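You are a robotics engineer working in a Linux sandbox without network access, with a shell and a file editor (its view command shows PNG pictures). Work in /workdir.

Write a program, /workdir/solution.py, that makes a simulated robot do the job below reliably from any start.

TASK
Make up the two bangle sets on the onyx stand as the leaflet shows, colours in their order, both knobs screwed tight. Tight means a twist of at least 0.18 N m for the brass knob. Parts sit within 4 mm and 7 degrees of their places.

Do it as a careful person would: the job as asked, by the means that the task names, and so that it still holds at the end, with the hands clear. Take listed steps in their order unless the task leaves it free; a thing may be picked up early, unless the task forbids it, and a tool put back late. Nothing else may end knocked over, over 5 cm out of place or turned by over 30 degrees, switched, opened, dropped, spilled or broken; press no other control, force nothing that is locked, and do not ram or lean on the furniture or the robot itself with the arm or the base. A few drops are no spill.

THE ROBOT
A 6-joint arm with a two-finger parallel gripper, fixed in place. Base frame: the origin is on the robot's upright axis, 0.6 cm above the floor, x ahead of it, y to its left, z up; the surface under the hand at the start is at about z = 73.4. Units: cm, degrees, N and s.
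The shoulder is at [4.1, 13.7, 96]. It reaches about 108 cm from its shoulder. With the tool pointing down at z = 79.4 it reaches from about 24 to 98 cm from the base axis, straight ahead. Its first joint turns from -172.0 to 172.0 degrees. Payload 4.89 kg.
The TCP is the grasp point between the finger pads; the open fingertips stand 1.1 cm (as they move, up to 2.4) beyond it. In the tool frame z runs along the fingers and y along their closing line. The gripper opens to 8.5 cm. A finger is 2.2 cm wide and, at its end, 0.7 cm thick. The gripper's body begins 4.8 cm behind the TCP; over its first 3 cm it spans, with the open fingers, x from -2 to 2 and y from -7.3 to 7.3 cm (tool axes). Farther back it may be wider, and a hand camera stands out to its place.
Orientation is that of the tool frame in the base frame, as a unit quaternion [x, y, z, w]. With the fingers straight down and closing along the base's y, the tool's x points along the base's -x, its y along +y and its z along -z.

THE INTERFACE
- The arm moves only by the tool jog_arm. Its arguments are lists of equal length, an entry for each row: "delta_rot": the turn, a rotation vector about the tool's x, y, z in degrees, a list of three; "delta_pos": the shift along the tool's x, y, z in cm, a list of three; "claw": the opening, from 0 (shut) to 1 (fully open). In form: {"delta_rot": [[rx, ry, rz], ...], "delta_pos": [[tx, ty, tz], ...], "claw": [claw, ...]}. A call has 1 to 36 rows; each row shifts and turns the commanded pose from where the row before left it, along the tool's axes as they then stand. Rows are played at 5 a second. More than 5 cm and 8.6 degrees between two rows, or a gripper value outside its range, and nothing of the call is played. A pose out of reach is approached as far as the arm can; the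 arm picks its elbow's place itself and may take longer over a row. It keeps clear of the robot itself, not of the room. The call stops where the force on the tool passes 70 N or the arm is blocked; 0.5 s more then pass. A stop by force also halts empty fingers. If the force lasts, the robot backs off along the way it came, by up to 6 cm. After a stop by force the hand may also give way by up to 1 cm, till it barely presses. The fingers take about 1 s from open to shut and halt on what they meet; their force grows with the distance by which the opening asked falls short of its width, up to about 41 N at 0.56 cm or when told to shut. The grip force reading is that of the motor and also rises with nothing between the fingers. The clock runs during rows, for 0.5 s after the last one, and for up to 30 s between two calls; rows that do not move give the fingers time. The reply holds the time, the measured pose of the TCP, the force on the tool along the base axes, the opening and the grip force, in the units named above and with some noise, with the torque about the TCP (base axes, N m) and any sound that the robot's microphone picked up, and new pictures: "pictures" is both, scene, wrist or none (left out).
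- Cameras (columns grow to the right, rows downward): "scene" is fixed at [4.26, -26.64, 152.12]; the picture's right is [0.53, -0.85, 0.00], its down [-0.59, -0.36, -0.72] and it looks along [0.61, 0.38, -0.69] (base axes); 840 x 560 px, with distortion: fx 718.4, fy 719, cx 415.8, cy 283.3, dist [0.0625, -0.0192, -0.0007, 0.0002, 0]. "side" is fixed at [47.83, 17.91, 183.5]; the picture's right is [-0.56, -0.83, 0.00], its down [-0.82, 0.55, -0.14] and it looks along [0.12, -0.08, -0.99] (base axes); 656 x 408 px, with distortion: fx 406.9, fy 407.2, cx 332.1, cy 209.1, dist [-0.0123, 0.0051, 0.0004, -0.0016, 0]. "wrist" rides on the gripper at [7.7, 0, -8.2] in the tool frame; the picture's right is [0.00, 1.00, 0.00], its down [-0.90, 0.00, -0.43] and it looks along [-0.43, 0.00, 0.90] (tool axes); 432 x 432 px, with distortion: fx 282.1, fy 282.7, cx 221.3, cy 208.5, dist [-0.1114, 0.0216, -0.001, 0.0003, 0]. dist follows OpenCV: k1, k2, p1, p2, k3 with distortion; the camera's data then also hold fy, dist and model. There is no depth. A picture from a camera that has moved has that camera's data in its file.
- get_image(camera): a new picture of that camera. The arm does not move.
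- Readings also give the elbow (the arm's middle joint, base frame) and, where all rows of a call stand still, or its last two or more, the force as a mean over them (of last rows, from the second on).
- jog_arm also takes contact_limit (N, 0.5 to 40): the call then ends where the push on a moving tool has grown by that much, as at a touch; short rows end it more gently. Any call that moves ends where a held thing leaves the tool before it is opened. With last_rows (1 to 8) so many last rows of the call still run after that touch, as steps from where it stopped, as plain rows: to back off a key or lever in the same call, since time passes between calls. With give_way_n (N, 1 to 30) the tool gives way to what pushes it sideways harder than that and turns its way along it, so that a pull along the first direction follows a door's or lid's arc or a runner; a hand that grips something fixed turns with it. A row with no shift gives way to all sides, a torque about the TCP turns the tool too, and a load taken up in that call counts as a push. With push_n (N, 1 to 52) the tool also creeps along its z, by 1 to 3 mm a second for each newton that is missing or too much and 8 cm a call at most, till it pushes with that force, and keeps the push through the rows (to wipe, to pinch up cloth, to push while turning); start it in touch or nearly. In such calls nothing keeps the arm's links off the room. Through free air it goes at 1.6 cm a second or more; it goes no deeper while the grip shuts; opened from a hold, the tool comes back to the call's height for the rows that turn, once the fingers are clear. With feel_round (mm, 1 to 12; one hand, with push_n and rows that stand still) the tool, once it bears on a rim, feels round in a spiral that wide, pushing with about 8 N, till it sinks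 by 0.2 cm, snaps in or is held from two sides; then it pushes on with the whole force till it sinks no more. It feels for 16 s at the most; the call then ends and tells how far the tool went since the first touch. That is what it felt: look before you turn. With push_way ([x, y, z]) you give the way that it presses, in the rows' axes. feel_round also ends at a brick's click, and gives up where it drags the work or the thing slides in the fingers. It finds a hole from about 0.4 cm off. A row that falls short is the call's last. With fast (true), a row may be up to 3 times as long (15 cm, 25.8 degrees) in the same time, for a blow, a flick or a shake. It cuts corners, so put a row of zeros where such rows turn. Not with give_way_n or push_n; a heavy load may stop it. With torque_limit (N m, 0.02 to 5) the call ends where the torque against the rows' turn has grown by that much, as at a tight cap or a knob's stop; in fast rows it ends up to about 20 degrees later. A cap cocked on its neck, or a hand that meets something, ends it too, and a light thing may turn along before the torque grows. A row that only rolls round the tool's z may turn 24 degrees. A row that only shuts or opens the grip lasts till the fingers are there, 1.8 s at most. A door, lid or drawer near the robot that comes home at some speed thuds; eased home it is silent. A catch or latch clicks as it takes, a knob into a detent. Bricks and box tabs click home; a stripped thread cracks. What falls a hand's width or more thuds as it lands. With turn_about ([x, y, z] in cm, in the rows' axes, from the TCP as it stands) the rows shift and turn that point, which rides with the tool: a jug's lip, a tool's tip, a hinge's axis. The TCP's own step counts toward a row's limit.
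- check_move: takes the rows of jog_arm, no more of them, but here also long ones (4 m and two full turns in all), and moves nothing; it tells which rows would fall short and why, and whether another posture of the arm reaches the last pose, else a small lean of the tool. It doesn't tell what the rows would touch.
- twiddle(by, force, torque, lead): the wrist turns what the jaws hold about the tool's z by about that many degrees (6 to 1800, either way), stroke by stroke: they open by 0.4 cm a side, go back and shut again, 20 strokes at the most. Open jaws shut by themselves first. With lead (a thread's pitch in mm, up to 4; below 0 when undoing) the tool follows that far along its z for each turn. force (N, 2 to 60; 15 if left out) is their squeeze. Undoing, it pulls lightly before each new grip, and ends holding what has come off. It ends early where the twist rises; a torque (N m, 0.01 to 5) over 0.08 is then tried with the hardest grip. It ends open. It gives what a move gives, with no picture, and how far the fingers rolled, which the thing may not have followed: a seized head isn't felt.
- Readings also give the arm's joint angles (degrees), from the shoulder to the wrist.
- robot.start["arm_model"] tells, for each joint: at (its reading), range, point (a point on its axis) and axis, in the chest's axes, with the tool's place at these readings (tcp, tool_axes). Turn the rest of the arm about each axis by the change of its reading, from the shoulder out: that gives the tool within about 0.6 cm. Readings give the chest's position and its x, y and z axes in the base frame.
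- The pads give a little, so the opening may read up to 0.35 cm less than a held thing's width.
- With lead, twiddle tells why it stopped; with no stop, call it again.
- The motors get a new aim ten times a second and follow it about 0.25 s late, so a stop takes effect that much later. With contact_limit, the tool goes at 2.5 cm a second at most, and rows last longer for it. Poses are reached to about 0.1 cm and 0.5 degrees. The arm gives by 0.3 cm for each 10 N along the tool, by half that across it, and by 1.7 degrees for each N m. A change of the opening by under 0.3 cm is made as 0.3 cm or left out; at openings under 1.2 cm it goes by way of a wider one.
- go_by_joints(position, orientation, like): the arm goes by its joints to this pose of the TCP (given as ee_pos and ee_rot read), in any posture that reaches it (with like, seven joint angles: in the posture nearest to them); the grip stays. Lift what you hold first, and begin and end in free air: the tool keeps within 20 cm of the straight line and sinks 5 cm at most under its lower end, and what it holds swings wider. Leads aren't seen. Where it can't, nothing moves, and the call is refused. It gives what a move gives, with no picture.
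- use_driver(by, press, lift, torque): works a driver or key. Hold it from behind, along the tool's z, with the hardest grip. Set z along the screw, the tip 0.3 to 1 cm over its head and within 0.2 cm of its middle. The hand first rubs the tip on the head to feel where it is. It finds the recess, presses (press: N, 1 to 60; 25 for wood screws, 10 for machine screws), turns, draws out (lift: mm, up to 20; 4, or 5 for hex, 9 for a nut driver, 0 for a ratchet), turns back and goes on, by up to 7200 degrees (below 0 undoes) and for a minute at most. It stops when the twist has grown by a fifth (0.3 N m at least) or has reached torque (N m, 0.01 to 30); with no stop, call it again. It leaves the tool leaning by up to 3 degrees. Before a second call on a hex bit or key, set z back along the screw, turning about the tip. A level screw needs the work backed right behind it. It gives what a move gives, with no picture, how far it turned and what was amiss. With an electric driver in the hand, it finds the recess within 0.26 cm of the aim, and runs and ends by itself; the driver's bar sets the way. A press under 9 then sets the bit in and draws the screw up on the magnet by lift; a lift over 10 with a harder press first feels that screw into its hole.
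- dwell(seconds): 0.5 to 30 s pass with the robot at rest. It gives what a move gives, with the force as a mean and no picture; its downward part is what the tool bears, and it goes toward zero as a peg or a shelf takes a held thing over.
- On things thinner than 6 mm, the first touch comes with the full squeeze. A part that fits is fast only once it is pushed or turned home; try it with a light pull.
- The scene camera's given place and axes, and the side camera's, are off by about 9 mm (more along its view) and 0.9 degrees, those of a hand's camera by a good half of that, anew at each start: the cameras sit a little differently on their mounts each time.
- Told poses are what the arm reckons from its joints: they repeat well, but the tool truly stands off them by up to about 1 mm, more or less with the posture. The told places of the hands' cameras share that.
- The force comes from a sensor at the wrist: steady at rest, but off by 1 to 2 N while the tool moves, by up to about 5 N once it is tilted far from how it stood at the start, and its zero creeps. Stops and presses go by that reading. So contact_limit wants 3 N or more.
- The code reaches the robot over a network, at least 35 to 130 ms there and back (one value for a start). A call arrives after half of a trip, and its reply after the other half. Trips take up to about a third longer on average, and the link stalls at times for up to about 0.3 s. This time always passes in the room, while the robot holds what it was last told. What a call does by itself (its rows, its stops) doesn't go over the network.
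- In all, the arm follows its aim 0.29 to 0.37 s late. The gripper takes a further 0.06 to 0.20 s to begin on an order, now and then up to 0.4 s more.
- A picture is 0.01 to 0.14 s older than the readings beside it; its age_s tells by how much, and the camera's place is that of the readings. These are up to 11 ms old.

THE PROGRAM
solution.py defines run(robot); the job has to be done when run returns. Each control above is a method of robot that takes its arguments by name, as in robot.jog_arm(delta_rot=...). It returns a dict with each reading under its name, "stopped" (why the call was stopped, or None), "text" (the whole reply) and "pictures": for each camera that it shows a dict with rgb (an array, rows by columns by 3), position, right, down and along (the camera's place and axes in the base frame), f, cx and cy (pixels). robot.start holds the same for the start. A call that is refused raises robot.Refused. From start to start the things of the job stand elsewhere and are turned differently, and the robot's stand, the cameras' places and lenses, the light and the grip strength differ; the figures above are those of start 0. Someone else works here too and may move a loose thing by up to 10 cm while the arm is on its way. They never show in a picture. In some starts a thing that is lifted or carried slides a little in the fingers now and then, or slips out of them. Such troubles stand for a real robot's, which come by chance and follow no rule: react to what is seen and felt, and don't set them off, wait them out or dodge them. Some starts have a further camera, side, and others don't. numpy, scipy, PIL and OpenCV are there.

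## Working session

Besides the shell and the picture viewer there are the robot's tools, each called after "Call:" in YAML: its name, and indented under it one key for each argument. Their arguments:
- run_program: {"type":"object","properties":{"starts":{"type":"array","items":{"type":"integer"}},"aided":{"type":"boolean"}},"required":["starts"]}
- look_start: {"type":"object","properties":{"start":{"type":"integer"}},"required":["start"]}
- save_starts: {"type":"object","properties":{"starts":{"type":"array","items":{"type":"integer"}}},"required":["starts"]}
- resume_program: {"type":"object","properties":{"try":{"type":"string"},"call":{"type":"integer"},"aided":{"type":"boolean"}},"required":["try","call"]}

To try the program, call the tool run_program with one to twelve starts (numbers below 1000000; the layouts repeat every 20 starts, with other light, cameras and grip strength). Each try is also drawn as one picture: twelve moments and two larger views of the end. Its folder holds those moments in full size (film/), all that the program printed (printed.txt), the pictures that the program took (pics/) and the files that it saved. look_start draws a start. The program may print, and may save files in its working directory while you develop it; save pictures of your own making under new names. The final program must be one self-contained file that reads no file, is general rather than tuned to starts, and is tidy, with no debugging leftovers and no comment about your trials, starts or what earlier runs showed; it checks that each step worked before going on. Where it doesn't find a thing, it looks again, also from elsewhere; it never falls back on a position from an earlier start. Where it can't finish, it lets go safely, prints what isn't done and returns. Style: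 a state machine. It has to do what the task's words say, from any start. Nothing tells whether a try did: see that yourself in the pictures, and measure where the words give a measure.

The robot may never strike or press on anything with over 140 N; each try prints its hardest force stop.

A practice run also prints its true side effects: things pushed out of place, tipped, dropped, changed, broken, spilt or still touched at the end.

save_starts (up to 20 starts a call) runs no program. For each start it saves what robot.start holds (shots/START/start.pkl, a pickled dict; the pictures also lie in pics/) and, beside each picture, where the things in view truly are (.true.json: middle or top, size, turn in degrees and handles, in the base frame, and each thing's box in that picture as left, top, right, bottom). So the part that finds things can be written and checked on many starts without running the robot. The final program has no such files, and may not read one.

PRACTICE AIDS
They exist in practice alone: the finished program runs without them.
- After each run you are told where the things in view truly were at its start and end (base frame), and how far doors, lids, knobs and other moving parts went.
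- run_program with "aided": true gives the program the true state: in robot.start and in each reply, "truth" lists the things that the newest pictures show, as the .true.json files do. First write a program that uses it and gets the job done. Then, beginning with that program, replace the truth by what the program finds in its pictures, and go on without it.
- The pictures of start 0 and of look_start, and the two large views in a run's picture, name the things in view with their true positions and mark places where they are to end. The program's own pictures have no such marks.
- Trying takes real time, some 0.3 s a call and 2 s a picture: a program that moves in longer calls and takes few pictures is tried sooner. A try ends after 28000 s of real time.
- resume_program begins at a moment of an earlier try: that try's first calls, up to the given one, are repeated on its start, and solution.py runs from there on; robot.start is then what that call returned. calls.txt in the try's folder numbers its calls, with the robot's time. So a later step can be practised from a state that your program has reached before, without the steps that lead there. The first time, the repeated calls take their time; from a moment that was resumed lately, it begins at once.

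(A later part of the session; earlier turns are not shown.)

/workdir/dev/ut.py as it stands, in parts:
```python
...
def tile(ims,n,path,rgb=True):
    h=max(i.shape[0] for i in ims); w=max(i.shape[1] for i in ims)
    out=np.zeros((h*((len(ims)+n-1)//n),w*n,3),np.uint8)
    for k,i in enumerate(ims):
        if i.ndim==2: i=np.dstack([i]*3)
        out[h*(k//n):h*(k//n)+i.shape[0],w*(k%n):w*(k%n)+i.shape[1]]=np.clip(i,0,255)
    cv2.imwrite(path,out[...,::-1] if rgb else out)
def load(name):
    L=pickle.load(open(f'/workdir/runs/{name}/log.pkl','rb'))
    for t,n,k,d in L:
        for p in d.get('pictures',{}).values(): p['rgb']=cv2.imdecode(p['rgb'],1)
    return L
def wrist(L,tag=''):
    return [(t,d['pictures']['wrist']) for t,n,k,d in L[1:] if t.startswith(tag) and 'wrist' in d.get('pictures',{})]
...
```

View /workdir/v/a.png

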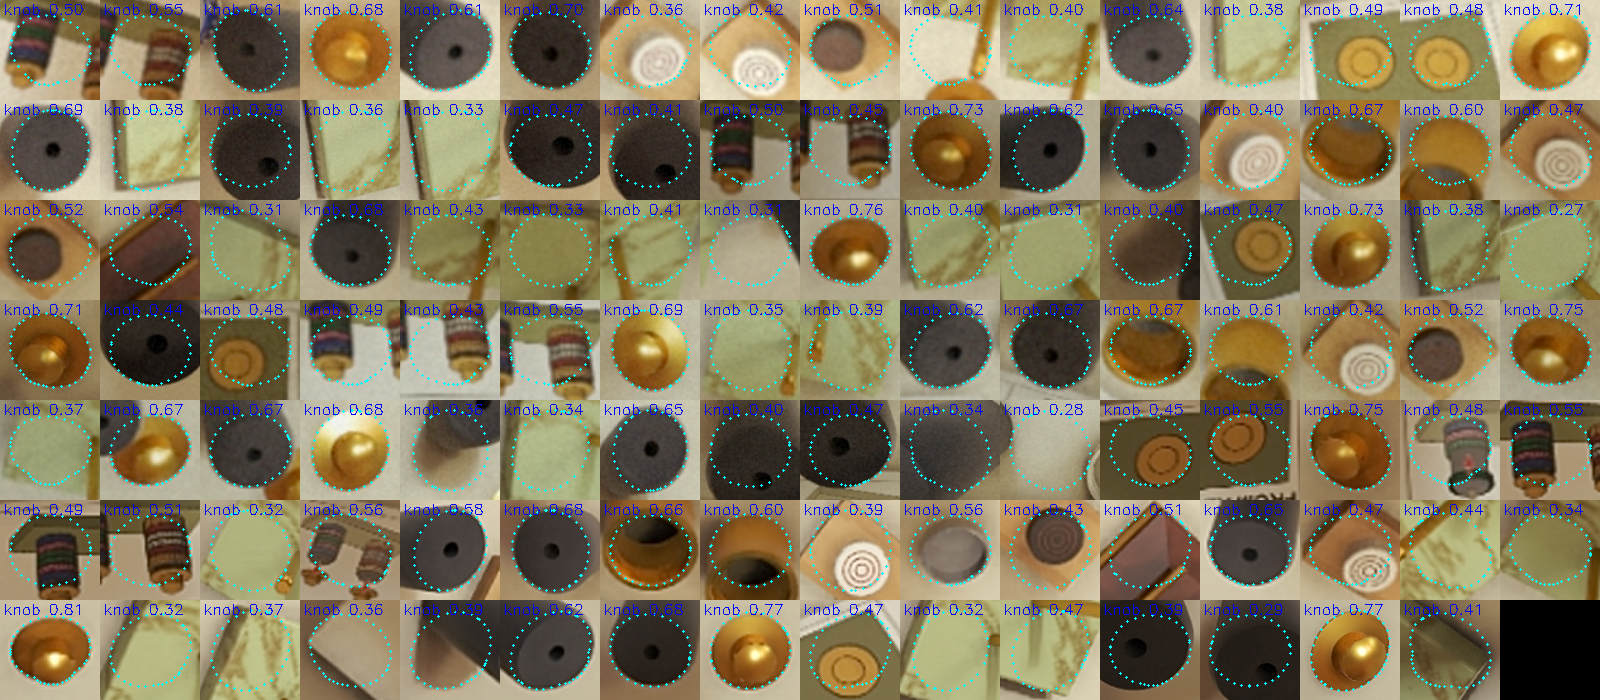

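```bash
cd /workdir/dev && cat build.sh p0_head.py p1_arm.py p2_view.py
```

```text
cd /workdir/dev; cat p[0-9]*.py > sol.py; if [ $# -gt 0 ]; then cat sol.py "$@" > ../solution.py; fi
"""Make up the two bangle sets on the onyx stand and screw both knobs tight.

Lengths are in cm, angles in degrees, and places in the robot's base frame.
"""
from dataclasses import dataclass

import cv2
import numpy as np
from scipy import ndimage
from scipy.optimize import least_squares
from scipy.spatial.transform import Rotation

UP = np.array([0.0, 0.0, 1.0])


# ---------------------------------------------------------------- geometry

def unit(vector):
    vector = np.asarray(vector, float)
    return vector / np.maximum(np.linalg.norm(vector, axis=-1, keepdims=True), 1e-9)


def heading(degrees):
    """The level unit vector at that angle from the base's x."""
    return np.array([np.cos(np.radians(degrees)), np.sin(np.radians(degrees)), 0.0])


def bearing(vector):
    return np.degrees(np.arctan2(vector[1], vector[0]))


def wrap(degrees):
    return (degrees + 180.0) % 360.0 - 180.0


def at_height(point, z):
    return np.array([point[0], point[1], z])


def apart(first, second):
    """The distance between two points as seen from above."""
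    return np.hypot(first[0] - second[0], first[1] - second[1])


def tipping(axis):
    """The shortest turn that takes the upright direction to this axis."""
    about = np.cross(UP, axis)
    angle = np.arctan2(np.linalg.norm(about), axis[2])
    return Rotation.from_rotvec(unit(about + [1e-8, 0, 0]) * angle)


def hand_turn(yaw, back=UP):
    """The tool's orientation with its wrist toward `back` and its camera looking along yaw."""
    return tipping(back) * Rotation.from_euler("z", yaw, degrees=True) * Rotation.from_quat([0, 1, 0, 0])


def leaning(toward, degrees):
    """The upright direction, tipped by so many degrees toward a bearing."""
    return UP * np.cos(np.radians(degrees)) + heading(toward) * np.sin(np.radians(degrees))


def fingertip_reach(gap):
    """How far the fingertips stand beyond the TCP at an opening."""
    return np.interp(gap, [0, 2.6, 4.7, 5.8, 7.2, 8.5], [2.43, 2.41, 2.18, 1.95, 1.58, 1.12])


# --------------------------------------------------------------------- arm

class Setback(Exception):
    """A step did not work; the job looks again and retries it."""


class Arm:
    """Moves the tool between poses, and knows what it can reach."""

    FULL_OPENING = 8.5

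    def __init__(self, robot):
        self.robot = robot
        self.opening = self.FULL_OPENING
        self.note(robot.start)
        self.aim_pos, self.aim_rot = self.pos, self.rot
        model = robot.start["arm_model"]
        point, across = np.array(model["point"]), np.array(model["axis"][1])
        self.shoulder = point[0] + robot.start["chest position"]
        self.upper_arm = np.linalg.norm(np.cross(point[3] - point[1], across))
        self.forearm = np.linalg.norm(np.cross(point[4] - point[3], across))
        self.wrist_offset = (point[6] - point[0]) @ across
        self.wrist_link = (point[5] - point[6]) @ model["axis"][5]
        self.tool_length = (model["tcp"] - point[5]) @ model["axis"][6]
        self.roll_limit = model["range"][6][1] - 3.0

    def note(self, reply):
        self.reply = reply
        self.pos = np.array(reply["ee_pos"], float)
        self.rot = Rotation.from_quat(reply["ee_rot"])
        self.gap = reply["finger_gap"]

    def swing(self, pos, back=UP):
        """The first joint's angle at a pose, which is also the yaw with an unrolled wrist."""
        wrist = pos + self.tool_length * back - self.shoulder
        ratio = self.wrist_offset / max(np.hypot(wrist[0], wrist[1]), self.wrist_offset)
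        return bearing(wrist) - np.degrees(np.arcsin(ratio))

    def yaw_and_back(self, pos, rot):
        """The arguments of hand_turn for a pose, with the yaw inside the wrist's range."""
        back = -rot.apply(UP)
        yaw = bearing(-(tipping(back).inv() * rot).apply([1, 0, 0]))
        swing = self.swing(pos, back)
        return swing + wrap(yaw - swing), back

    def links(self, pos, rot):
        """The line from the elbow to the back of the tool, or None for a pose out of reach."""
        back = -rot.apply(UP)
        across = heading(self.swing(pos, back) + 90)
        inward = unit(np.cross(back, across))
        behind_tool = pos + self.tool_length * back
        outer_wrist = behind_tool + self.wrist_link * inward
        inner_wrist = outer_wrist - self.wrist_offset * across
        span = np.linalg.norm(inner_wrist - self.shoulder)
        rolled_too_far = rot.apply([1, 0, 0]) @ inward < np.cos(np.radians(self.roll_limit))
        if rolled_too_far or not 18 < span < self.upper_arm + self.forearm - 0.5:
            return None
        along = (span ** 2 + self.upper_arm ** 2 - self.forearm ** 2) / (2 * span)
        line = (inner_wrist - self.shoulder) / span
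        elbow = self.shoulder + along * line + np.sqrt(self.upper_arm ** 2 - along ** 2) * np.cross(line, across)
        return np.array([elbow, inner_wrist, outer_wrist, behind_tool])

    def within_reach(self, pos, rot):
        """The place itself, or else the nearest one toward the robot that the arm reaches."""
        inward = heading(bearing(self.shoulder - pos))
        for pull in np.arange(0.0, 60.0, 0.5):
            if self.links(pos + pull * inward, rot) is not None:
                return pos + pull * inward
        return pos

    def _waypoints(self, pos, rot, step):
        yaw0, back0 = self.yaw_and_back(self.aim_pos, self.aim_rot)
        yaw1, back1 = self.yaw_and_back(pos, rot)
        turn = abs(yaw1 - yaw0) + 1.5 * np.degrees(np.arccos(np.clip(back0 @ back1, -1, 1)))
        count = int(np.ceil(max(np.linalg.norm(pos - self.aim_pos) / step, turn / 8.0, 1)))
        return [(self.aim_pos + t * (pos - self.aim_pos),
                 hand_turn(yaw0 + t * (yaw1 - yaw0), unit(back0 + t * (back1 - back0))))
                for t in np.linspace(0, 1, count + 1)]

    def move(self, pos, rot=None, step=4.5, touch=None):
        """Go straight to a pose. Tells whether a push of `touch` newtons ended the move."""
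        poses = self._waypoints(np.asarray(pos, float), self.aim_rot if rot is None else rot, step)
        limit = {} if touch is None else {"contact_limit": touch}
        for first in range(0, len(poses) - 1, 36):
            rows = list(zip(poses[first:first + 36], poses[first + 1:]))
            self.note(self.robot.jog_arm(
                delta_pos=[r0.inv().apply(p1 - p0).tolist() for (p0, r0), (p1, _) in rows],
                delta_rot=[(r0.inv() * r1).as_rotvec(degrees=True).tolist() for (_, r0), (_, r1) in rows],
                claw=[self.opening / self.FULL_OPENING] * len(rows), **limit))
            why = self.reply["stopped"]
            if why and "as much as was asked" in why:
                line = unit(pos - self.aim_pos)
                self.aim_pos = self.aim_pos + line * ((self.pos - self.aim_pos) @ line)
                return True
            if why or np.linalg.norm(self.pos - rows[-1][1][0]) > 1.0:
                self.aim_pos, self.aim_rot = self.pos, self.rot
                raise Setback(why or "the arm fell short of its aim")
            self.aim_pos, self.aim_rot = rows[-1][1]
        return False

    def move_to_height(self, z, **options):
        return self.move(at_height(self.aim_pos, z), **options)

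    def rise(self, z, step=4.5):
        """Go up to at least this height, drawing in where the reach ends."""
        while self.aim_pos[2] < z - 0.05:
            goal = at_height(self.aim_pos, z)
            if self.links(goal, self.aim_rot) is None:
                goal = self.within_reach(at_height(goal, min(z, self.aim_pos[2] + 6)), self.aim_rot)
            self.move(goal, step=step)

    def travel(self, pos, rot, clear_z, step=4.5):
        """Go to a pose by way of a height that clears the work."""
        self.rise(clear_z, step)
        self.move(self.within_reach(at_height(pos, max(pos[2], clear_z)), rot), rot, step)
        if apart(self.aim_pos, pos) > 0.1 and pos[2] < clear_z:
            self.move(self.within_reach(at_height(pos, (pos[2] + clear_z) / 2), rot), step=step)
        if pos[2] < clear_z:
            self.move(self.within_reach(pos, rot), step=step)

    def set_opening(self, opening):
        """Work the fingers with the arm at rest."""
        self.opening = min(opening, self.FULL_OPENING)
        self.note(self.robot.jog_arm(delta_pos=[[0, 0, 0]], delta_rot=[[0, 0, 0]],
                                     claw=[self.opening / self.FULL_OPENING]))

    def picture(self, camera="wrist"):
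        """A picture taken once the arm has come to rest."""
        self.note(self.robot.dwell(seconds=0.5))
        return self.robot.get_image(camera=camera)["pictures"][camera]

    def screw(self, degrees, torque, lead):
        """Turn what is between the fingers. Tells whether the twist reached the torque."""
        self.note(self.robot.twiddle(by=degrees, force=20, torque=torque, lead=lead))
        self.aim_pos, self.aim_rot, self.opening = self.pos, self.rot, self.gap
        return "torque asked" in (self.reply["stopped"] or "")


# ---------------------------------------------------------------- pictures

def finger_pieces(gap):
    """The corners of the convex pieces that make up both fingers, in the tool frame."""
    tip, half = fingertip_reach(gap), gap / 2
    pad = 1.1, [(half, tip), (half + 0.75, tip), (half + 1.4, tip - 0.8), (half + 2.2, tip - 3.8), (half, tip - 3.8)]
    linkage = 1.95, [(half + 0.2, tip - 3.8), (half + 3.3, tip - 4.4), (6.3 + gap / 8.5, -6.0), (0.7, -6.0)]
    return [np.array([[x, side * y, z] for y, z in section for x in (-depth, depth)])
            for side in (-1, 1) for depth, section in (pad, linkage)]


class View:
    """A picture with its camera's lens and pose. `mount` corrects the told pose."""

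    def __init__(self, picture, mount=np.zeros(6)):
        self.rgb = np.asarray(picture["rgb"], np.float32)
        self.focal = np.array([picture["f"], picture.get("fy", picture["f"])])
        self.middle = np.array([picture["cx"], picture["cy"]])
        self.distortion = picture.get("dist", np.zeros(5))
        self.told_pos = np.array(picture["position"], float)
        self.told_rot = Rotation.from_matrix(np.column_stack([picture[k] for k in ("right", "down", "along")]))
        self.clear = np.zeros(self.rgb.shape[:2], np.float32)
        self.clear[3:-3, 3:-3] = 1
        self.remount(mount)

    def remount(self, mount):
        self.pos = self.told_pos + self.told_rot.apply(mount[:3])
        self.axes = (self.told_rot * Rotation.from_rotvec(mount[3:], degrees=True)).as_matrix()

    def hide(self, corners):
        """Leave out of use what lies behind a convex body."""
        hull = cv2.convexHull(np.round(self.project(corners)).astype(np.int32))
        cv2.fillConvexPoly(self.clear, hull, 0)
        cv2.polylines(self.clear, [hull], True, 0, 7)

    def rays(self, points):
        return (points - self.pos) @ self.axes

    def project(self, points):
        ray = self.rays(points)
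        x, y = (np.clip(ray[..., k] / np.maximum(ray[..., 2], 1e-3), -9, 9) for k in (0, 1))
        k1, k2, p1, p2, k3 = self.distortion
        r = np.minimum(x * x + y * y, 2.0)
        radial = 1 + r * (k1 + r * (k2 + r * k3))
        return np.stack([x * radial + 2 * p1 * x * y + p2 * (r + 2 * x * x),
                         y * radial + 2 * p2 * x * y + p1 * (r + 2 * y * y)], -1) * self.focal + self.middle

    def on_level(self, rays, z):
        """Where rays, given in the camera's axes, meet a height."""
        way = rays @ self.axes.T
        return self.pos + way * (z - self.pos[2]) / way[..., 2:]

    def colours(self, points):
        """The colours at these points, and which of them are in plain sight."""
        pixels = self.project(points)
        return sample(self.rgb, pixels), sample(self.clear, pixels) > 0.99


def sample(image, pixels):
    """An image's values at pixel places of any shape."""
    grid = np.ascontiguousarray(pixels, np.float32).reshape(-1, pixels.shape[-2], 2)
    values = [cv2.remap(image, grid[k:k + 30000], None, cv2.INTER_LINEAR) for k in range(0, len(grid), 30000)]
    return np.concatenate(values).reshape(pixels.shape[:-1] + image.shape[2:])


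def blur(image, sigma):
    return cv2.GaussianBlur(np.asarray(image, np.float32), (0, 0), sigma)


def level_grid(middle, half_length, half_width, cell, yaw=0.0):
    """A level grid of points around a place, as rows by columns by 3."""
    along, across = (np.arange(-round(half / cell), round(half / cell) + 1) * cell for half in (half_length, half_width))
    return middle + along[None, :, None] * heading(yaw) + across[:, None, None] * heading(yaw + 90)


def vertex(before, peak, after):
    """The fraction of a step by which a maximum lies off the middle one of three values."""
    return 0.5 * (before - after) / np.minimum(before - 2 * peak + after, -1e-9)
```

```bash
cd /workdir/dev && cat p3_stand.py p4_parts.py p5_spot.py
```

```text
# ------------------------------------------------------------------- stand

SLAB_LENGTH, SLAB_WIDTH, SLAB_HEIGHT = 21.0, 10.2, 2.4
POST_OFFSET, POST_RADIUS, POST_HEIGHT = 5.8, 0.4, 10.4
VEIN_CELL = 0.08


def find_slab(view, near, reach):
    """The best match for the pale green slab around a place: its score, middle and yaw."""
    cell = 0.4
    grid = level_grid(near, reach, reach, cell)
    rgb, seen = view.colours(grid)
    if seen.sum() < 500:
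        return 0.0, near, 0.0
    log = np.log(rgb + 8)
    green = log @ [-1.5, 2.5, -1.0]
    bright = seen & (log[..., 1] >= np.percentile(log[seen][:, 1], 70))
    green -= np.median(green[bright])
    pale = log[..., 1] > np.median(log[bright][:, 1]) - 0.9
    onyx = (np.clip((green - 0.12) / 0.2, 0, 1) * (seen & pale & (green < 1.3))).astype(np.float32)
    best = 0.0, near, 0.0
    offsets = level_grid(np.zeros(3), 14, 14, cell)
    for yaw in np.arange(0.0, 180.0, 3.0):
        outside = np.maximum(abs(offsets @ heading(yaw)) - SLAB_LENGTH / 2,
                             abs(offsets @ heading(yaw + 90)) - SLAB_WIDTH / 2)
        inner, border = outside <= 0, (outside > 0) & (outside < 2)
        score = cv2.filter2D(onyx, -1, inner / inner.sum() - border / border.sum(), borderType=cv2.BORDER_CONSTANT)
        if score.max() > best[0]:
            best = score.max(), grid.reshape(-1, 3)[score.argmax()], yaw
    return best


def match_veins(pattern, image, reach):
    """Pairs of (column, row) places at which two flattened views of the slab look alike."""
    half, search = 12, int(reach / VEIN_CELL)
    padded = np.pad(image, search)
    pairs = []
    for row in range(half + 18, pattern.shape[0] - half - 17, 12):
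        for col in range(half + 18, pattern.shape[1] - half - 17, 12):
            patch = pattern[row - half:row + half + 1, col - half:col + half + 1]
            window = padded[row - half:row + half + 2 * search + 1, col - half:col + half + 2 * search + 1]
            likeness = cv2.matchTemplate(window, patch, cv2.TM_CCOEFF_NORMED)
            _, best, _, (x, y) = cv2.minMaxLoc(likeness)
            if 0.8 < best < 0.9999 and patch.std() > 0.01 and 0 < min(x, y) and max(x, y) < 2 * search:
                pairs.append([(col, row), (col + x - search + vertex(*likeness[y, x - 1:x + 2]),
                                           row + y - search + vertex(*likeness[y - 1:y + 2, x]))])
    return np.array(pairs).reshape(-1, 2, 2)


class Stand:
    """The stand's pose (the middle of the slab's top, and its yaw), followed by its veins."""

    def __init__(self, middle, yaw):
        self.middle, self.yaw = middle, yaw
        self.pattern = None

    def post(self, index, height=0.0):
        """The point on a post's axis at a height over the slab."""
        return self.middle + POST_OFFSET * heading(self.yaw + 180 * index) + height * UP

    def outside(self, points):
        """How far points lie outside the slab, as seen from above."""
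        offsets = points - self.middle
        return np.maximum(abs(offsets @ heading(self.yaw)) - SLAB_LENGTH / 2,
                          abs(offsets @ heading(self.yaw + 90)) - SLAB_WIDTH / 2)

    def grid(self):
        return level_grid(self.middle, SLAB_LENGTH / 2 + 1.2, SLAB_WIDTH / 2 + 1.2, VEIN_CELL, self.yaw)

    def cell_places(self, cells):
        return self.grid()[0, 0] + VEIN_CELL * cells @ [heading(self.yaw), heading(self.yaw + 90)]

    def veins(self, view):
        """The slab's top as seen from above, with light and shade taken out."""
        green = np.log(view.colours(self.grid())[0][..., 1] + 8)
        return np.clip(blur(green, 1.0) - blur(green, 4.0), -0.2, 0.2)

    def calibrate(self, views):
        """The correction of the hand camera's mount that makes these views of the slab agree."""
        mount = np.zeros(6)
        for reach in (4.5, 1.0, 0.4, 0.4):
            pattern, matches = self.veins(views[0]), []
            for view in views[1:]:
                places = self.cell_places(match_veins(pattern, self.veins(view), reach))
                if len(places) >= 12:
                    matches.append((view, views[0].rays(places[:, 0]), view.rays(places[:, 1])))
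            if len(matches) < len(views) - 2:
                raise Setback("the stand's veins do not match between views")

            def misses(values):
                for view in views:
                    view.remount(values)
                z = self.middle[2]
                return [(views[0].on_level(first, z) - view.on_level(second, z))[:, :2].ravel()
                        for view, first, second in matches]

            mount = least_squares(lambda values: np.concatenate(misses(values)), mount, loss="soft_l1", f_scale=0.02).x
            worst = max(np.median(abs(miss)) for miss in misses(mount))
            _, self.middle, yaw = find_slab(views[0], self.middle, 20)
            self.yaw += wrap(2 * (yaw - self.yaw)) / 2
        if worst > 0.1:
            raise Setback("the views of the stand disagree")
        return mount

    def learn(self, views):
        """Measure where the posts stand, and note how the veins lie between them."""
        found = []
        for index in (0, 1):
            foot = self.post(index)
            for reach, cell in ((1.6, 0.1), (0.15, 0.015)):
                feet = level_grid(foot, reach, reach, cell).reshape(-1, 3)
                foot = feet[np.argmax(sum(post_likeness(view, feet) for view in views))]
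            found.append(foot)
        if abs(apart(*found) - 2 * POST_OFFSET) > 0.25:
            raise Setback("the stand's posts were not found")
        self.middle, self.yaw = np.mean(found, axis=0), bearing(found[0] - found[1])
        self.pattern = np.median([self.veins(view) for view in views], axis=0)

    def follow(self, view):
        """Correct the pose from one view. Tells whether the stand is near where it was."""
        before = self.middle, self.yaw
        for reach, tolerance in ((1.6, 0.12), (0.3, 0.05)):
            places = self.cell_places(match_veins(self.pattern, self.veins(view), reach)) - self.middle
            old, new = (places[..., 0] + 1j * places[..., 1]).T
            agreeing = np.zeros(len(old), bool)
            for first in range(len(old)):
                second = (first + len(old) // 2) % len(old)
                turn = np.exp(1j * np.angle((new[second] - new[first]) * np.conj(old[second] - old[first])))
                near = abs(new - new[first] - turn * (old - old[first])) < tolerance
                agreeing = max(agreeing, near, key=np.sum)
            if agreeing.sum() < 8:
                self.middle, self.yaw = before
                return False
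            old, new = old[agreeing], new[agreeing]
            angle = np.angle(np.vdot(old - old.mean(), new - new.mean()))
            shift = new.mean() - np.exp(1j * angle) * old.mean()
            self.middle, self.yaw = self.middle + [shift.real, shift.imag, 0], self.yaw + np.degrees(angle)
        return True


def post_likeness(view, feet):
    """How strongly a view shows the two edges of a post standing at each of these places."""
    sideways = unit(np.cross(feet - view.pos, UP))[:, None]
    axis = feet[:, None] + np.linspace(1.0, POST_HEIGHT - 1.4, 24)[:, None] * UP
    score = 0.0
    for side in (-1, 1):
        inner, seen = view.colours(axis + side * (POST_RADIUS - 0.08) * sideways)
        outer, _ = view.colours(axis + side * (POST_RADIUS + 0.08) * sideways)
        score += np.mean(seen * np.sqrt(np.linalg.norm(inner - outer, axis=-1)), axis=1)
    return score * min(apart(view.pos, feet.mean(axis=0)) / 8, 1)


# ------------------------------------------------------------------- parts

SETS = (("gold", "red", "white", "white", "red", "gold"),
        ("blue", "pink", "green", "green", "pink", "blue"))
BANGLE_HEIGHTS = {"gold": 1.6, "red": 1.3, "white": 1.2, "blue": 1.6, "pink": 1.3, "green": 1.2}

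# Each part is a set of tubes round its axis: inner radius, outer radius, lower end, upper end.
TUBES = {"roll": [(0.0, 2.38, 0.0, 8.65), (0.0, 2.07, 8.65, 9.2)],
         "knob": [(0.0, 2.78, 0.0, 0.22), (0.0, 1.48, 0.22, 2.05), (0.0, 0.7, 2.05, 2.6)],
         **{colour: [(2.56, 2.85, 0.0, height)] for colour, height in BANGLE_HEIGHTS.items()}}
SPOKES = np.array([heading(angle) for angle in range(0, 360, 6)])
LEVEL = np.eye(3)[:2]


@dataclass(eq=False)
class Part:
    """A roll, knob or bangle: the middle of its underside, its axis, and how well it was seen."""

    kind: str
    foot: np.ndarray
    axis: np.ndarray
    score: float = 0.0

    @property
    def height(self):
        return TUBES[self.kind][-1][3]

    @property
    def middle(self):
        return self.foot + self.axis * self.height / 2

    @property
    def tilt(self):
        return np.degrees(np.arccos(np.clip(self.axis[2], -1, 1)))

    def moved(self, shift, turn=Rotation.identity()):
        """The part shifted, and turned about its middle."""
        axis = turn.apply(self.axis)
        return Part(self.kind, self.middle + shift - axis * self.height / 2, axis, self.score)

    def covers(self, eye, points):
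        """Which lines of sight from the eye through these points meet the part."""
        start, way = eye - self.foot, points - eye
        start_z, way_z = start @ self.axis, way @ self.axis + 1e-9
        a, b, c = np.sum(way * way, -1) - way_z ** 2 + 1e-6, way @ start - way_z * start_z, start @ start - start_z ** 2
        met = np.zeros(points.shape[:-1], bool)
        for inner, outer, low, high in TUBES[self.kind]:
            ends = np.sort([(low - start_z) / way_z, (high - start_z) / way_z], axis=0)
            steps = np.stack([np.clip(-b / a, *ends), *ends])
            squares = a * steps ** 2 + 2 * b * steps + c
            met |= (squares[0] <= outer ** 2) & (squares[1:].max(axis=0) >= inner ** 2)
        return met

    def outline(self, eye):
        """Points on the part's outline as seen from the eye, and the outward direction at each."""
        spokes = tipping(self.axis).apply(SPOKES)
        sideways = unit(np.cross(self.axis, eye - self.foot))
        toward = np.cross(sideways, self.axis)
        points, tangents = [], []
        for inner, outer, low, high in TUBES[self.kind]:
            for radius in filter(None, (inner, outer)):
                for z in (low, high):
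                    points.append(self.foot + z * self.axis + radius * spokes)
                    tangents.append(np.cross(self.axis, spokes))
            share = outer / max((eye - self.foot) @ toward, 1e-6)
            for side in (-1, 1) if share < 1 else ():
                flank = self.foot + outer * (share * toward + side * np.sqrt(1 - share ** 2) * sideways)
                points.append(flank + np.arange(low + 0.15, high, 0.3)[:, None] * self.axis)
                tangents.append(np.tile(self.axis, (len(points[-1]), 1)))
        points = np.concatenate(points)
        normals = unit(np.cross(np.concatenate(tangents), points - eye))
        side = self.covers(eye, points - 0.01 * normals).astype(int) - self.covers(eye, points + 0.01 * normals)
        return points[side != 0], (normals * side[:, None])[side != 0]


def pixel_normals(view, points, normals):
    """The outline's pixels, its outward directions in the picture, and the pixels per cm along them."""
    pixels = view.project(points)
    steps = (view.project(points + 0.01 * normals) - pixels) / 0.01
    return pixels, unit(steps), np.linalg.norm(steps, axis=-1)


def contrast(inner, outer):
    """How unlike two colours are, from 0 to 1, whatever the brightness of the light."""
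    step = inner - outer
    grey = step.mean(axis=-1, keepdims=True)
    size = np.linalg.norm(2 * step - grey, axis=-1) / ((inner + outer).mean(axis=-1) + 40)
    return size / (size + 0.15)


def best_shift(view, part, shifts, spread):
    """The part at the one of these shifts where its outline lies best on the picture's edges."""
    points, normals = part.outline(view.pos)
    _, outward, scale = pixel_normals(view, points, normals)
    outward = outward * np.maximum(spread * scale, 1.0)[:, None]
    pixels = view.project(points + shifts[:, None])
    seen = sample(view.clear, pixels)
    edges = contrast(sample(view.rgb, pixels - outward), sample(view.rgb, pixels + outward))
    scores = (edges * seen).sum(axis=1) / np.maximum(seen.sum(axis=1), 0.6 * len(points))
    return Part(part.kind, part.foot + shifts[scores.argmax()], part.axis, scores.max())


def refine(views, part, shifts, turns=()):
    """Draw the outline onto the nearest edges, free along `shifts` and about `turns`.

    The result's score is the share of the visible outline that lies on an edge.
    """
    offsets = np.arange(-3.0, 3.01, 0.5)
    for width in (2.0, 1.5, 1.0, 1.0, 1.0):
        rows, misses, weights, hits = [], [], [], []
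        for view in views:
            points, normals = part.outline(view.pos)
            pixels, outward, scale = pixel_normals(view, points, normals)
            seen = sample(view.clear, pixels) > 0.99
            line = pixels[:, None] + offsets[:, None] * outward[:, None]
            step = sample(view.rgb, line - 0.7 * outward[:, None]) - sample(view.rgb, line + 0.7 * outward[:, None])
            edge = np.linalg.norm(2 * step - step.mean(axis=-1, keepdims=True), axis=-1)
            peaks = edge[:, 1:-1] * (edge[:, 1:-1] >= np.maximum(edge[:, :-2], edge[:, 2:]))
            at = 1 + np.argmax(peaks / (1 + (offsets[1:-1] / width / 1.5) ** 2), axis=1)
            before, peak, after = (edge[np.arange(len(at)), at + k] for k in (-1, 0, 1))
            miss = offsets[at] + 0.5 * np.clip(vertex(before, peak, after), -1, 1)
            strength = peak / (sample(view.rgb, pixels).mean(axis=-1) + 20)
            moves = [normals @ way for way in shifts] + [np.cross(points - part.middle, normals) @ way for way in turns]
            rows.append(np.column_stack(moves) * scale[:, None])
            misses.append(miss)
            weights.append(seen * strength / (strength + 0.3) / np.sqrt(1 + (miss / width * 1.5) ** 2))
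            hits.append(np.sum(seen * (abs(miss) < 1.0) * (strength > 0.15)) / max(seen.sum(), 0.5 * len(seen)))
        rows, misses, weights = map(np.concatenate, (rows, misses, weights))
        rows = rows * weights[:, None]
        change = np.linalg.solve(rows.T @ rows + 20 * np.eye(rows.shape[1]), rows.T @ (misses * weights))
        part = part.moved(change[:len(shifts)] @ shifts,
                          Rotation.from_rotvec(change[len(shifts):] @ np.reshape(turns, (-1, 3))))
    part.score = np.mean(hits)
    return part


def level_shifts(reach, cell):
    return level_grid(np.zeros(3), reach, reach, cell).reshape(-1, 3)


def peaks_of(score, grid, least, spacing):
    return grid[(score == ndimage.maximum_filter(score, spacing)) & (score > least)]


def round_things(view, grid, cell):
    """Places at which the picture's edges run round a circle about as wide as a bangle."""
    rgb, seen = view.colours(grid)
    down, right = np.gradient(blur(np.log(rgb + 20), 0.7), axis=(0, 1))
    edges = np.sum((right + 1j * down) ** 2, axis=-1)
    edges *= ndimage.binary_erosion(seen, iterations=2) / (abs(edges) + 0.004)
    offsets = level_grid(np.zeros(3), 3.4, 3.4, cell) @ [1, 1j, 0]
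    band = abs(abs(offsets) - 2.75) < 0.5
    kernel = band * np.exp(2j * np.angle(offsets)) / band.sum()
    score = sum(cv2.filter2D(np.float32(half(edges)), -1, np.float32(half(kernel))) for half in (np.real, np.imag))
    return peaks_of(score, grid, 0.3, 13)


def tints(view, part):
    """The log colours of a part's rim and of its core against the ground around it, and how even that is."""
    spokes = tipping(part.axis).apply(SPOKES)
    _, outer, low, high = TUBES[part.kind][0]
    rim = [part.foot + (outer - 0.15 - 0.3 * (part.kind not in BANGLE_HEIGHTS)) * spokes + z * part.axis for z in (high, (low + 2 * high) / 3)]
    ground = part.foot + 4.2 * SPOKES
    logs = []
    for points in (np.concatenate(rim), part.middle + 1.1 * spokes, ground[~part.covers(view.pos, ground)]):
        rgb, seen = view.colours(points)
        logs.append(np.log(rgb[seen if seen.any() else ~seen] + 8))
    white = np.median(logs[2], axis=0)
    return logs[0] - white, logs[1] - white, np.median(abs(np.diff(logs[2][::2], axis=0)))
```

```bash
cd /workdir/dev && cat rec.py ut.py t2.py t4.py t6.py e6.py; ls . ../runs ../runs/*|head -120
```

```text
import pickle as _pickle
class Rec:
    def __init__(s, robot):
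        s.r = robot; s.start = robot.start; s.Refused = robot.Refused; s.log = [('start', 'start', {}, robot.start)]; s.tag = ''
    def __getattr__(s, name):
        f = getattr(s.r, name)
        def call(**k):
            d = f(**k); s.log.append((s.tag, name, k, d)); return d
        return call
    def save(s):
        out = []
        for t, n, k, d in s.log:
            d = dict(d); d['pictures'] = {c: dict(p, rgb=cv2.imencode('.png', np.asarray(p['rgb']))[1]) for c, p in d.get('pictures', {}).items()}
            out.append((t, n, k, d))
        _pickle.dump(out, open('log.pkl', 'wb'))
import numpy as np, cv2, pickle
def tile(ims,n,path,rgb=True):
    h=max(i.shape[0] for i in ims); w=max(i.shape[1] for i in ims)
    out=np.zeros((h*((len(ims)+n-1)//n),w*n,3),np.uint8)
    for k,i in enumerate(ims):
        if i.ndim==2: i=np.dstack([i]*3)
        out[h*(k//n):h*(k//n)+i.shape[0],w*(k%n):w*(k%n)+i.shape[1]]=np.clip(i,0,255)
    cv2.imwrite(path,out[...,::-1] if rgb else out)
def load(name):
    L=pickle.load(open(f'/workdir/runs/{name}/log.pkl','rb'))
    for t,n,k,d in L:
        for p in d.get('pictures',{}).values(): p['rgb']=cv2.imdecode(p['rgb'],1)
    return L
def wrist(L,tag=''):
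    return [(t,d['pictures']['wrist']) for t,n,k,d in L[1:] if t.startswith(tag) and 'wrist' in d.get('pictures',{})]
np.set_printoptions(precision=2,suppress=True,linewidth=170)
from ut import *; from sol import *
import sys,time
def mkviews(L,tag,mount=np.zeros(6)):
    out=[];last=None
    for t,n,k,d in L:
        if 'ee_pos' in d: last=d
        if t.startswith(tag) and n=='get_image' and 'wrist' in d['pictures']:
            v=View(d['pictures']['wrist'],mount); v.tag=t; v.truth=d.get('truth')
            v.hp=np.array(last['ee_pos']); v.hr=Rotation.from_quat(last['ee_rot']); v.gap=last['finger_gap']
            for c in finger_pieces(v.gap): v.hide(v.hp+v.hr.apply(c))
            out.append(v)
    return out
def calib(name,verbose=False):
    L=load(name); st=[t for t in L[0][3]['truth'] if 'stand' in t['name']][0]
    t=time.time()
    V=mkviews(L,'cal')
    s,m,y=find_slab(V[0],at_height(st['centre'],76.4),20)
    S=Stand(m,y); mount=S.calibrate(V); S.learn(V)
    z=[d for t,n,k,d in L if t=='touch' and d['stopped']][0]['ee_pos'][2]-2.43-10.4
    mount[:3]+=V[0].told_rot.inv().apply(UP*(z-S.middle[2])); S.middle[2]=z
    for v in V: v.remount(mount)
    if verbose:
        print(name,round(s,2),mount,'dz',round(S.middle[2]-2.4-st['foot_top_z'][0],2),'mid',(S.post(0)+S.post(1))[:2]/2-st['centre'][:2],round(time.time()-t,1))
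        p=S.post(0); o=[]
        for v in V: ok=S.follow(v); o.append(str((S.post(0)-p)[:2]) if ok else 'X')
        print('    ',' '.join(o))
    return L,S,mount
if __name__=='__main__':
    for n in sys.argv[1:]: L,S,m=calib(n,True)
from t2 import *
def kind(n): return 'roll' if 'roll' in n else 'knob' if 'knob' in n else n.split()[0]
def crop(v,p,size=280,col=(0,255,255),ext=None):
    pts,_=p.outline(v.pos); uv=v.project(pts); c=(uv.min(0)+uv.max(0))/2; e=ext or (uv.max(0)-uv.min(0)).max()*1.25; k=size/e
    M=np.array([[k,0,size/2-k*c[0]],[0,k,size/2-k*c[1]]])
    im=cv2.warpAffine((255*(v.rgb/255)**.8).astype(np.uint8),M,(size,size),flags=cv2.INTER_CUBIC)
    for q in uv[::2]: cv2.circle(im,tuple(np.round(M@[*q,1]).astype(int)),1,col,-1)
    cv2.putText(im,f'{p.kind} {p.score:.2f}',(3,14),0,.5,(0,0,255),1)
    return im
if __name__=='__main__':
  D=[];ims=[]
  for n in sys.argv[1:]:
    L,S,m=calib(n); T=S.middle[2]-2.4
    for v in mkviews(L,'hover',m):
        nm,c=eval(v.tag[6:]); p=Part(kind(nm),at_height(c,T),UP)
        p=best_shift(v,p,level_grid(np.zeros(3),1,1,.1).reshape(-1,3),.1); s0=p.score
        p=refine([v],p,np.eye(3)[:2]); D.append((v,p,c,s0))
  for k in TUBES:
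    E=np.array([[*v.hr.inv().apply(at_height(p.foot-c,0))[:2],s0,p.score] for v,p,c,s0 in D if p.kind==k]); print(k,E.mean(0),E.std(0))
    ims+=[crop(v,p) for v,p,c,s0 in D if p.kind==k][::2 if k!='knob' else 1][:3]
  tile(ims,6,'../v/a.png')
from t4 import *
R=[]
for n in sys.argv[1:]:
    L,S,m=calib(n); T=S.middle[2]-2.4; tr=[t for t in L[0][3]['truth'] if 'stand' not in t['name']]
    for v in mkviews(L,'survey',m)+mkviews(L,'hover',m)[::2]:
        g=level_grid(v.on_level(UP,T+.7),40,40,.25); C=round_things(v,g,.25)
        for t in tr:
            if 'roll' not in t['name'] and apart(t['centre'],v.pos)<.9*(v.pos[2]-T) and v.colours(t['centre']+3.5*SPOKES)[1].all() and min([apart(c,t['centre']) for c in C]+[9])>1: print('miss',n,t['name'],v.tag[:6],apart(t['centre'],v.pos))
        for c in C:
            if apart(c,v.pos)>.9*(v.pos[2]-T) or not v.colours(c+3.5*SPOKES)[1].all(): continue
            k=[kind(t['name']) for t in tr if apart(c,t['centre'])<1.5]+['other']
            p=best_shift(v,Part('red',at_height(c,T),UP),level_shifts(.6,.15),.1); q=best_shift(v,Part('knob',at_height(c,T),UP),level_shifts(.75,.15),.1)
            rim,core,ev=tints(v,p if k[0] not in('knob','other') else q)
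            M=np.array([[1,-1,0],[0,1,-1],[.33,.33,.33]]).T
            R.append((k[0],[p.score,q.score,*np.median(rim@M,0),*np.median(core@M,0),ev*10],crop(v,q,100),n,c))
for k in list(TUBES)[1:]:
    X=np.array([r[1] for r in R if r[0]==k]); print(k,len(X)); print(np.percentile(X,[0,10,90,100],axis=0))
O=[r for r in R if r[0]=='other']
print(len(O))
tile([r[2] for r in O],16,'../v/a.png')
pickle.dump(R,open('R.pkl','wb'))
def run(robot):
    r=Rec(robot); a=Arm(r)
    try:
        tr=robot.start['truth']; st=[t for t in tr if 'stand' in t['name']][0]; T=st['foot_top_z'][0]; S=at_height(st['centre'],T)
        y0=a.swing(S); clear=T+19
        r.tag='first'; a.travel(S+30*UP-5*heading(y0),hand_turn(y0),clear); a.picture()
        r.tag='cal'
        for yaw,f,l,z in [(0,0,0,19),(75,0,0,19),(150,0,0,19),(-75,0,0,19),(-150,0,0,19),(0,0,7,19),(0,0,-7,19),(0,-7,0,22),(0,6,0,28)]:
            a.travel(S+z*UP+f*heading(y0)+l*heading(y0+90),hand_turn(y0+yaw),clear); a.picture()
        r.tag='touch'; a.opening=0
        P=S+5.6*heading(st['yaw'])
        a.travel(P+17*UP,hand_turn(y0),clear); a.set_opening(0); print(a.move(P+14*UP,step=.2,touch=4),a.pos[2]-2.43-12.8-T); a.rise(clear); a.opening=8.5
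        r.tag='survey'
        b0=bearing(S-a.shoulder)
        for db,rad in [(0,74),(20,74),(40,74),(40,54),(20,54),(0,50),(-20,54),(-40,54),(-40,74),(-20,74)]:
            p=at_height(a.shoulder+rad*heading(b0+db),T+32)
            a.travel(p,hand_turn(b0+db),clear); a.picture(); print(np.round(a.pos-a.aim_pos,2),np.round((a.rot*a.aim_rot.inv()).as_rotvec(degrees=True),2),np.round(a.links(a.pos,a.rot)[0],1),a.reply['elbow'])
        for t in sorted(tr,key=lambda t:bearing(t['centre'])):
            if 'stand' in t['name']: continue
            r.tag='hover '+repr((t['name'],t['centre']))
            p=at_height(t['centre'],T+(13.5 if 'roll' in t['name'] else 12))
            a.travel(p,hand_turn(a.swing(p)),T+16); a.picture()
        a.rise(clear)
    finally: r.save()
.:
R.pkl
base0.py
build.sh
c1.py
cam0.py
e1.py
e2.py
e3.py
e4.py
e5.py
e6.py
m0.npy
p0_head.py
p1_arm.py
p2_view.py
p3_stand.py
p4_parts.py
p5_spot.py
rec.py
sol.py
t1.py
t2.py
t3.py
t4.py
t5.py
t6.py
ut.py

../runs:
002_start6
003_start0
004_start0
005_start0
006_start0
007_start0
008_start1
008_start3
008_start6
008_start7

../runs/002_start6:
pics

../runs/003_start0:
calls.txt
film
film.png
log.pkl
pics
printed.txt
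solution.py

../runs/004_start0:
calls.txt
film
film.png
log.pkl
pics
printed.txt
solution.py

../runs/005_start0:
calls.txt
film
film.png
log.pkl
pics
printed.txt
solution.py

../runs/006_start0:
calls.txt
film
film.png
log.pkl
pics
printed.txt
solution.py

../runs/007_start0:
calls.txt
film
film.png
log.pkl
pics
printed.txt
solution.py

../runs/008_start1:
calls.txt
film
film.png
log.pkl
pics
printed.txt
solution.py

../runs/008_start3:
calls.txt
film
film.png
log.pkl
pics
printed.txt
solution.py

../runs/008_start6:
calls.txt
film
film.png
log.pkl
pics
printed.txt
solution.py

../runs/008_start7:
calls.txt
film
```

```bash
cd /workdir/dev && sh build.sh && python -c "
from ut import *
ims=[cv2.resize(cv2.imread(f'../shots/{s}/pics/000_scene.png'),(630,420),interpolation=cv2.INTER_AREA) for s in (0,1,3,4,13,14)]
tile(ims,3,'../v/a.png',rgb=False)
L=load('008_start1'); tile([p['rgb'] for t,p in wrist(L,'survey')],5,'../v/b.png')
"; ls ../shots/0 ../shots/0/pics; cat t1.py
```

```text
../shots/0:
pics
start.pkl

../shots/0/pics:
000_scene.json
000_scene.png
000_scene.true.json
000_side.json
000_side.png
000_side.true.json
000_wrist.json
000_wrist.png
000_wrist.true.json
from ut import *; from sol import *
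import json,time
for i in range(20):
    d=pickle.load(open(f'../shots/{i}/start.pkl','rb'))
    st=[t for c in ('scene','side') for t in json.load(open(f'../shots/{i}/pics/000_{c}.true.json'))['things'] if 'stand' in t['name']][0]
    o=''
    for c in ('scene','side','wrist'):
        t=time.time(); s,m,y=find_slab(View(d['pictures'][c]),np.array([40,0,76.4]),90)
        o+=f' {c} {s:.2f} {apart(m,st["centre"]):5.1f} {wrap(2*(y-st["yaw"]))/2:4.0f}'
    print(i,o,round(time.time()-t,2))
```

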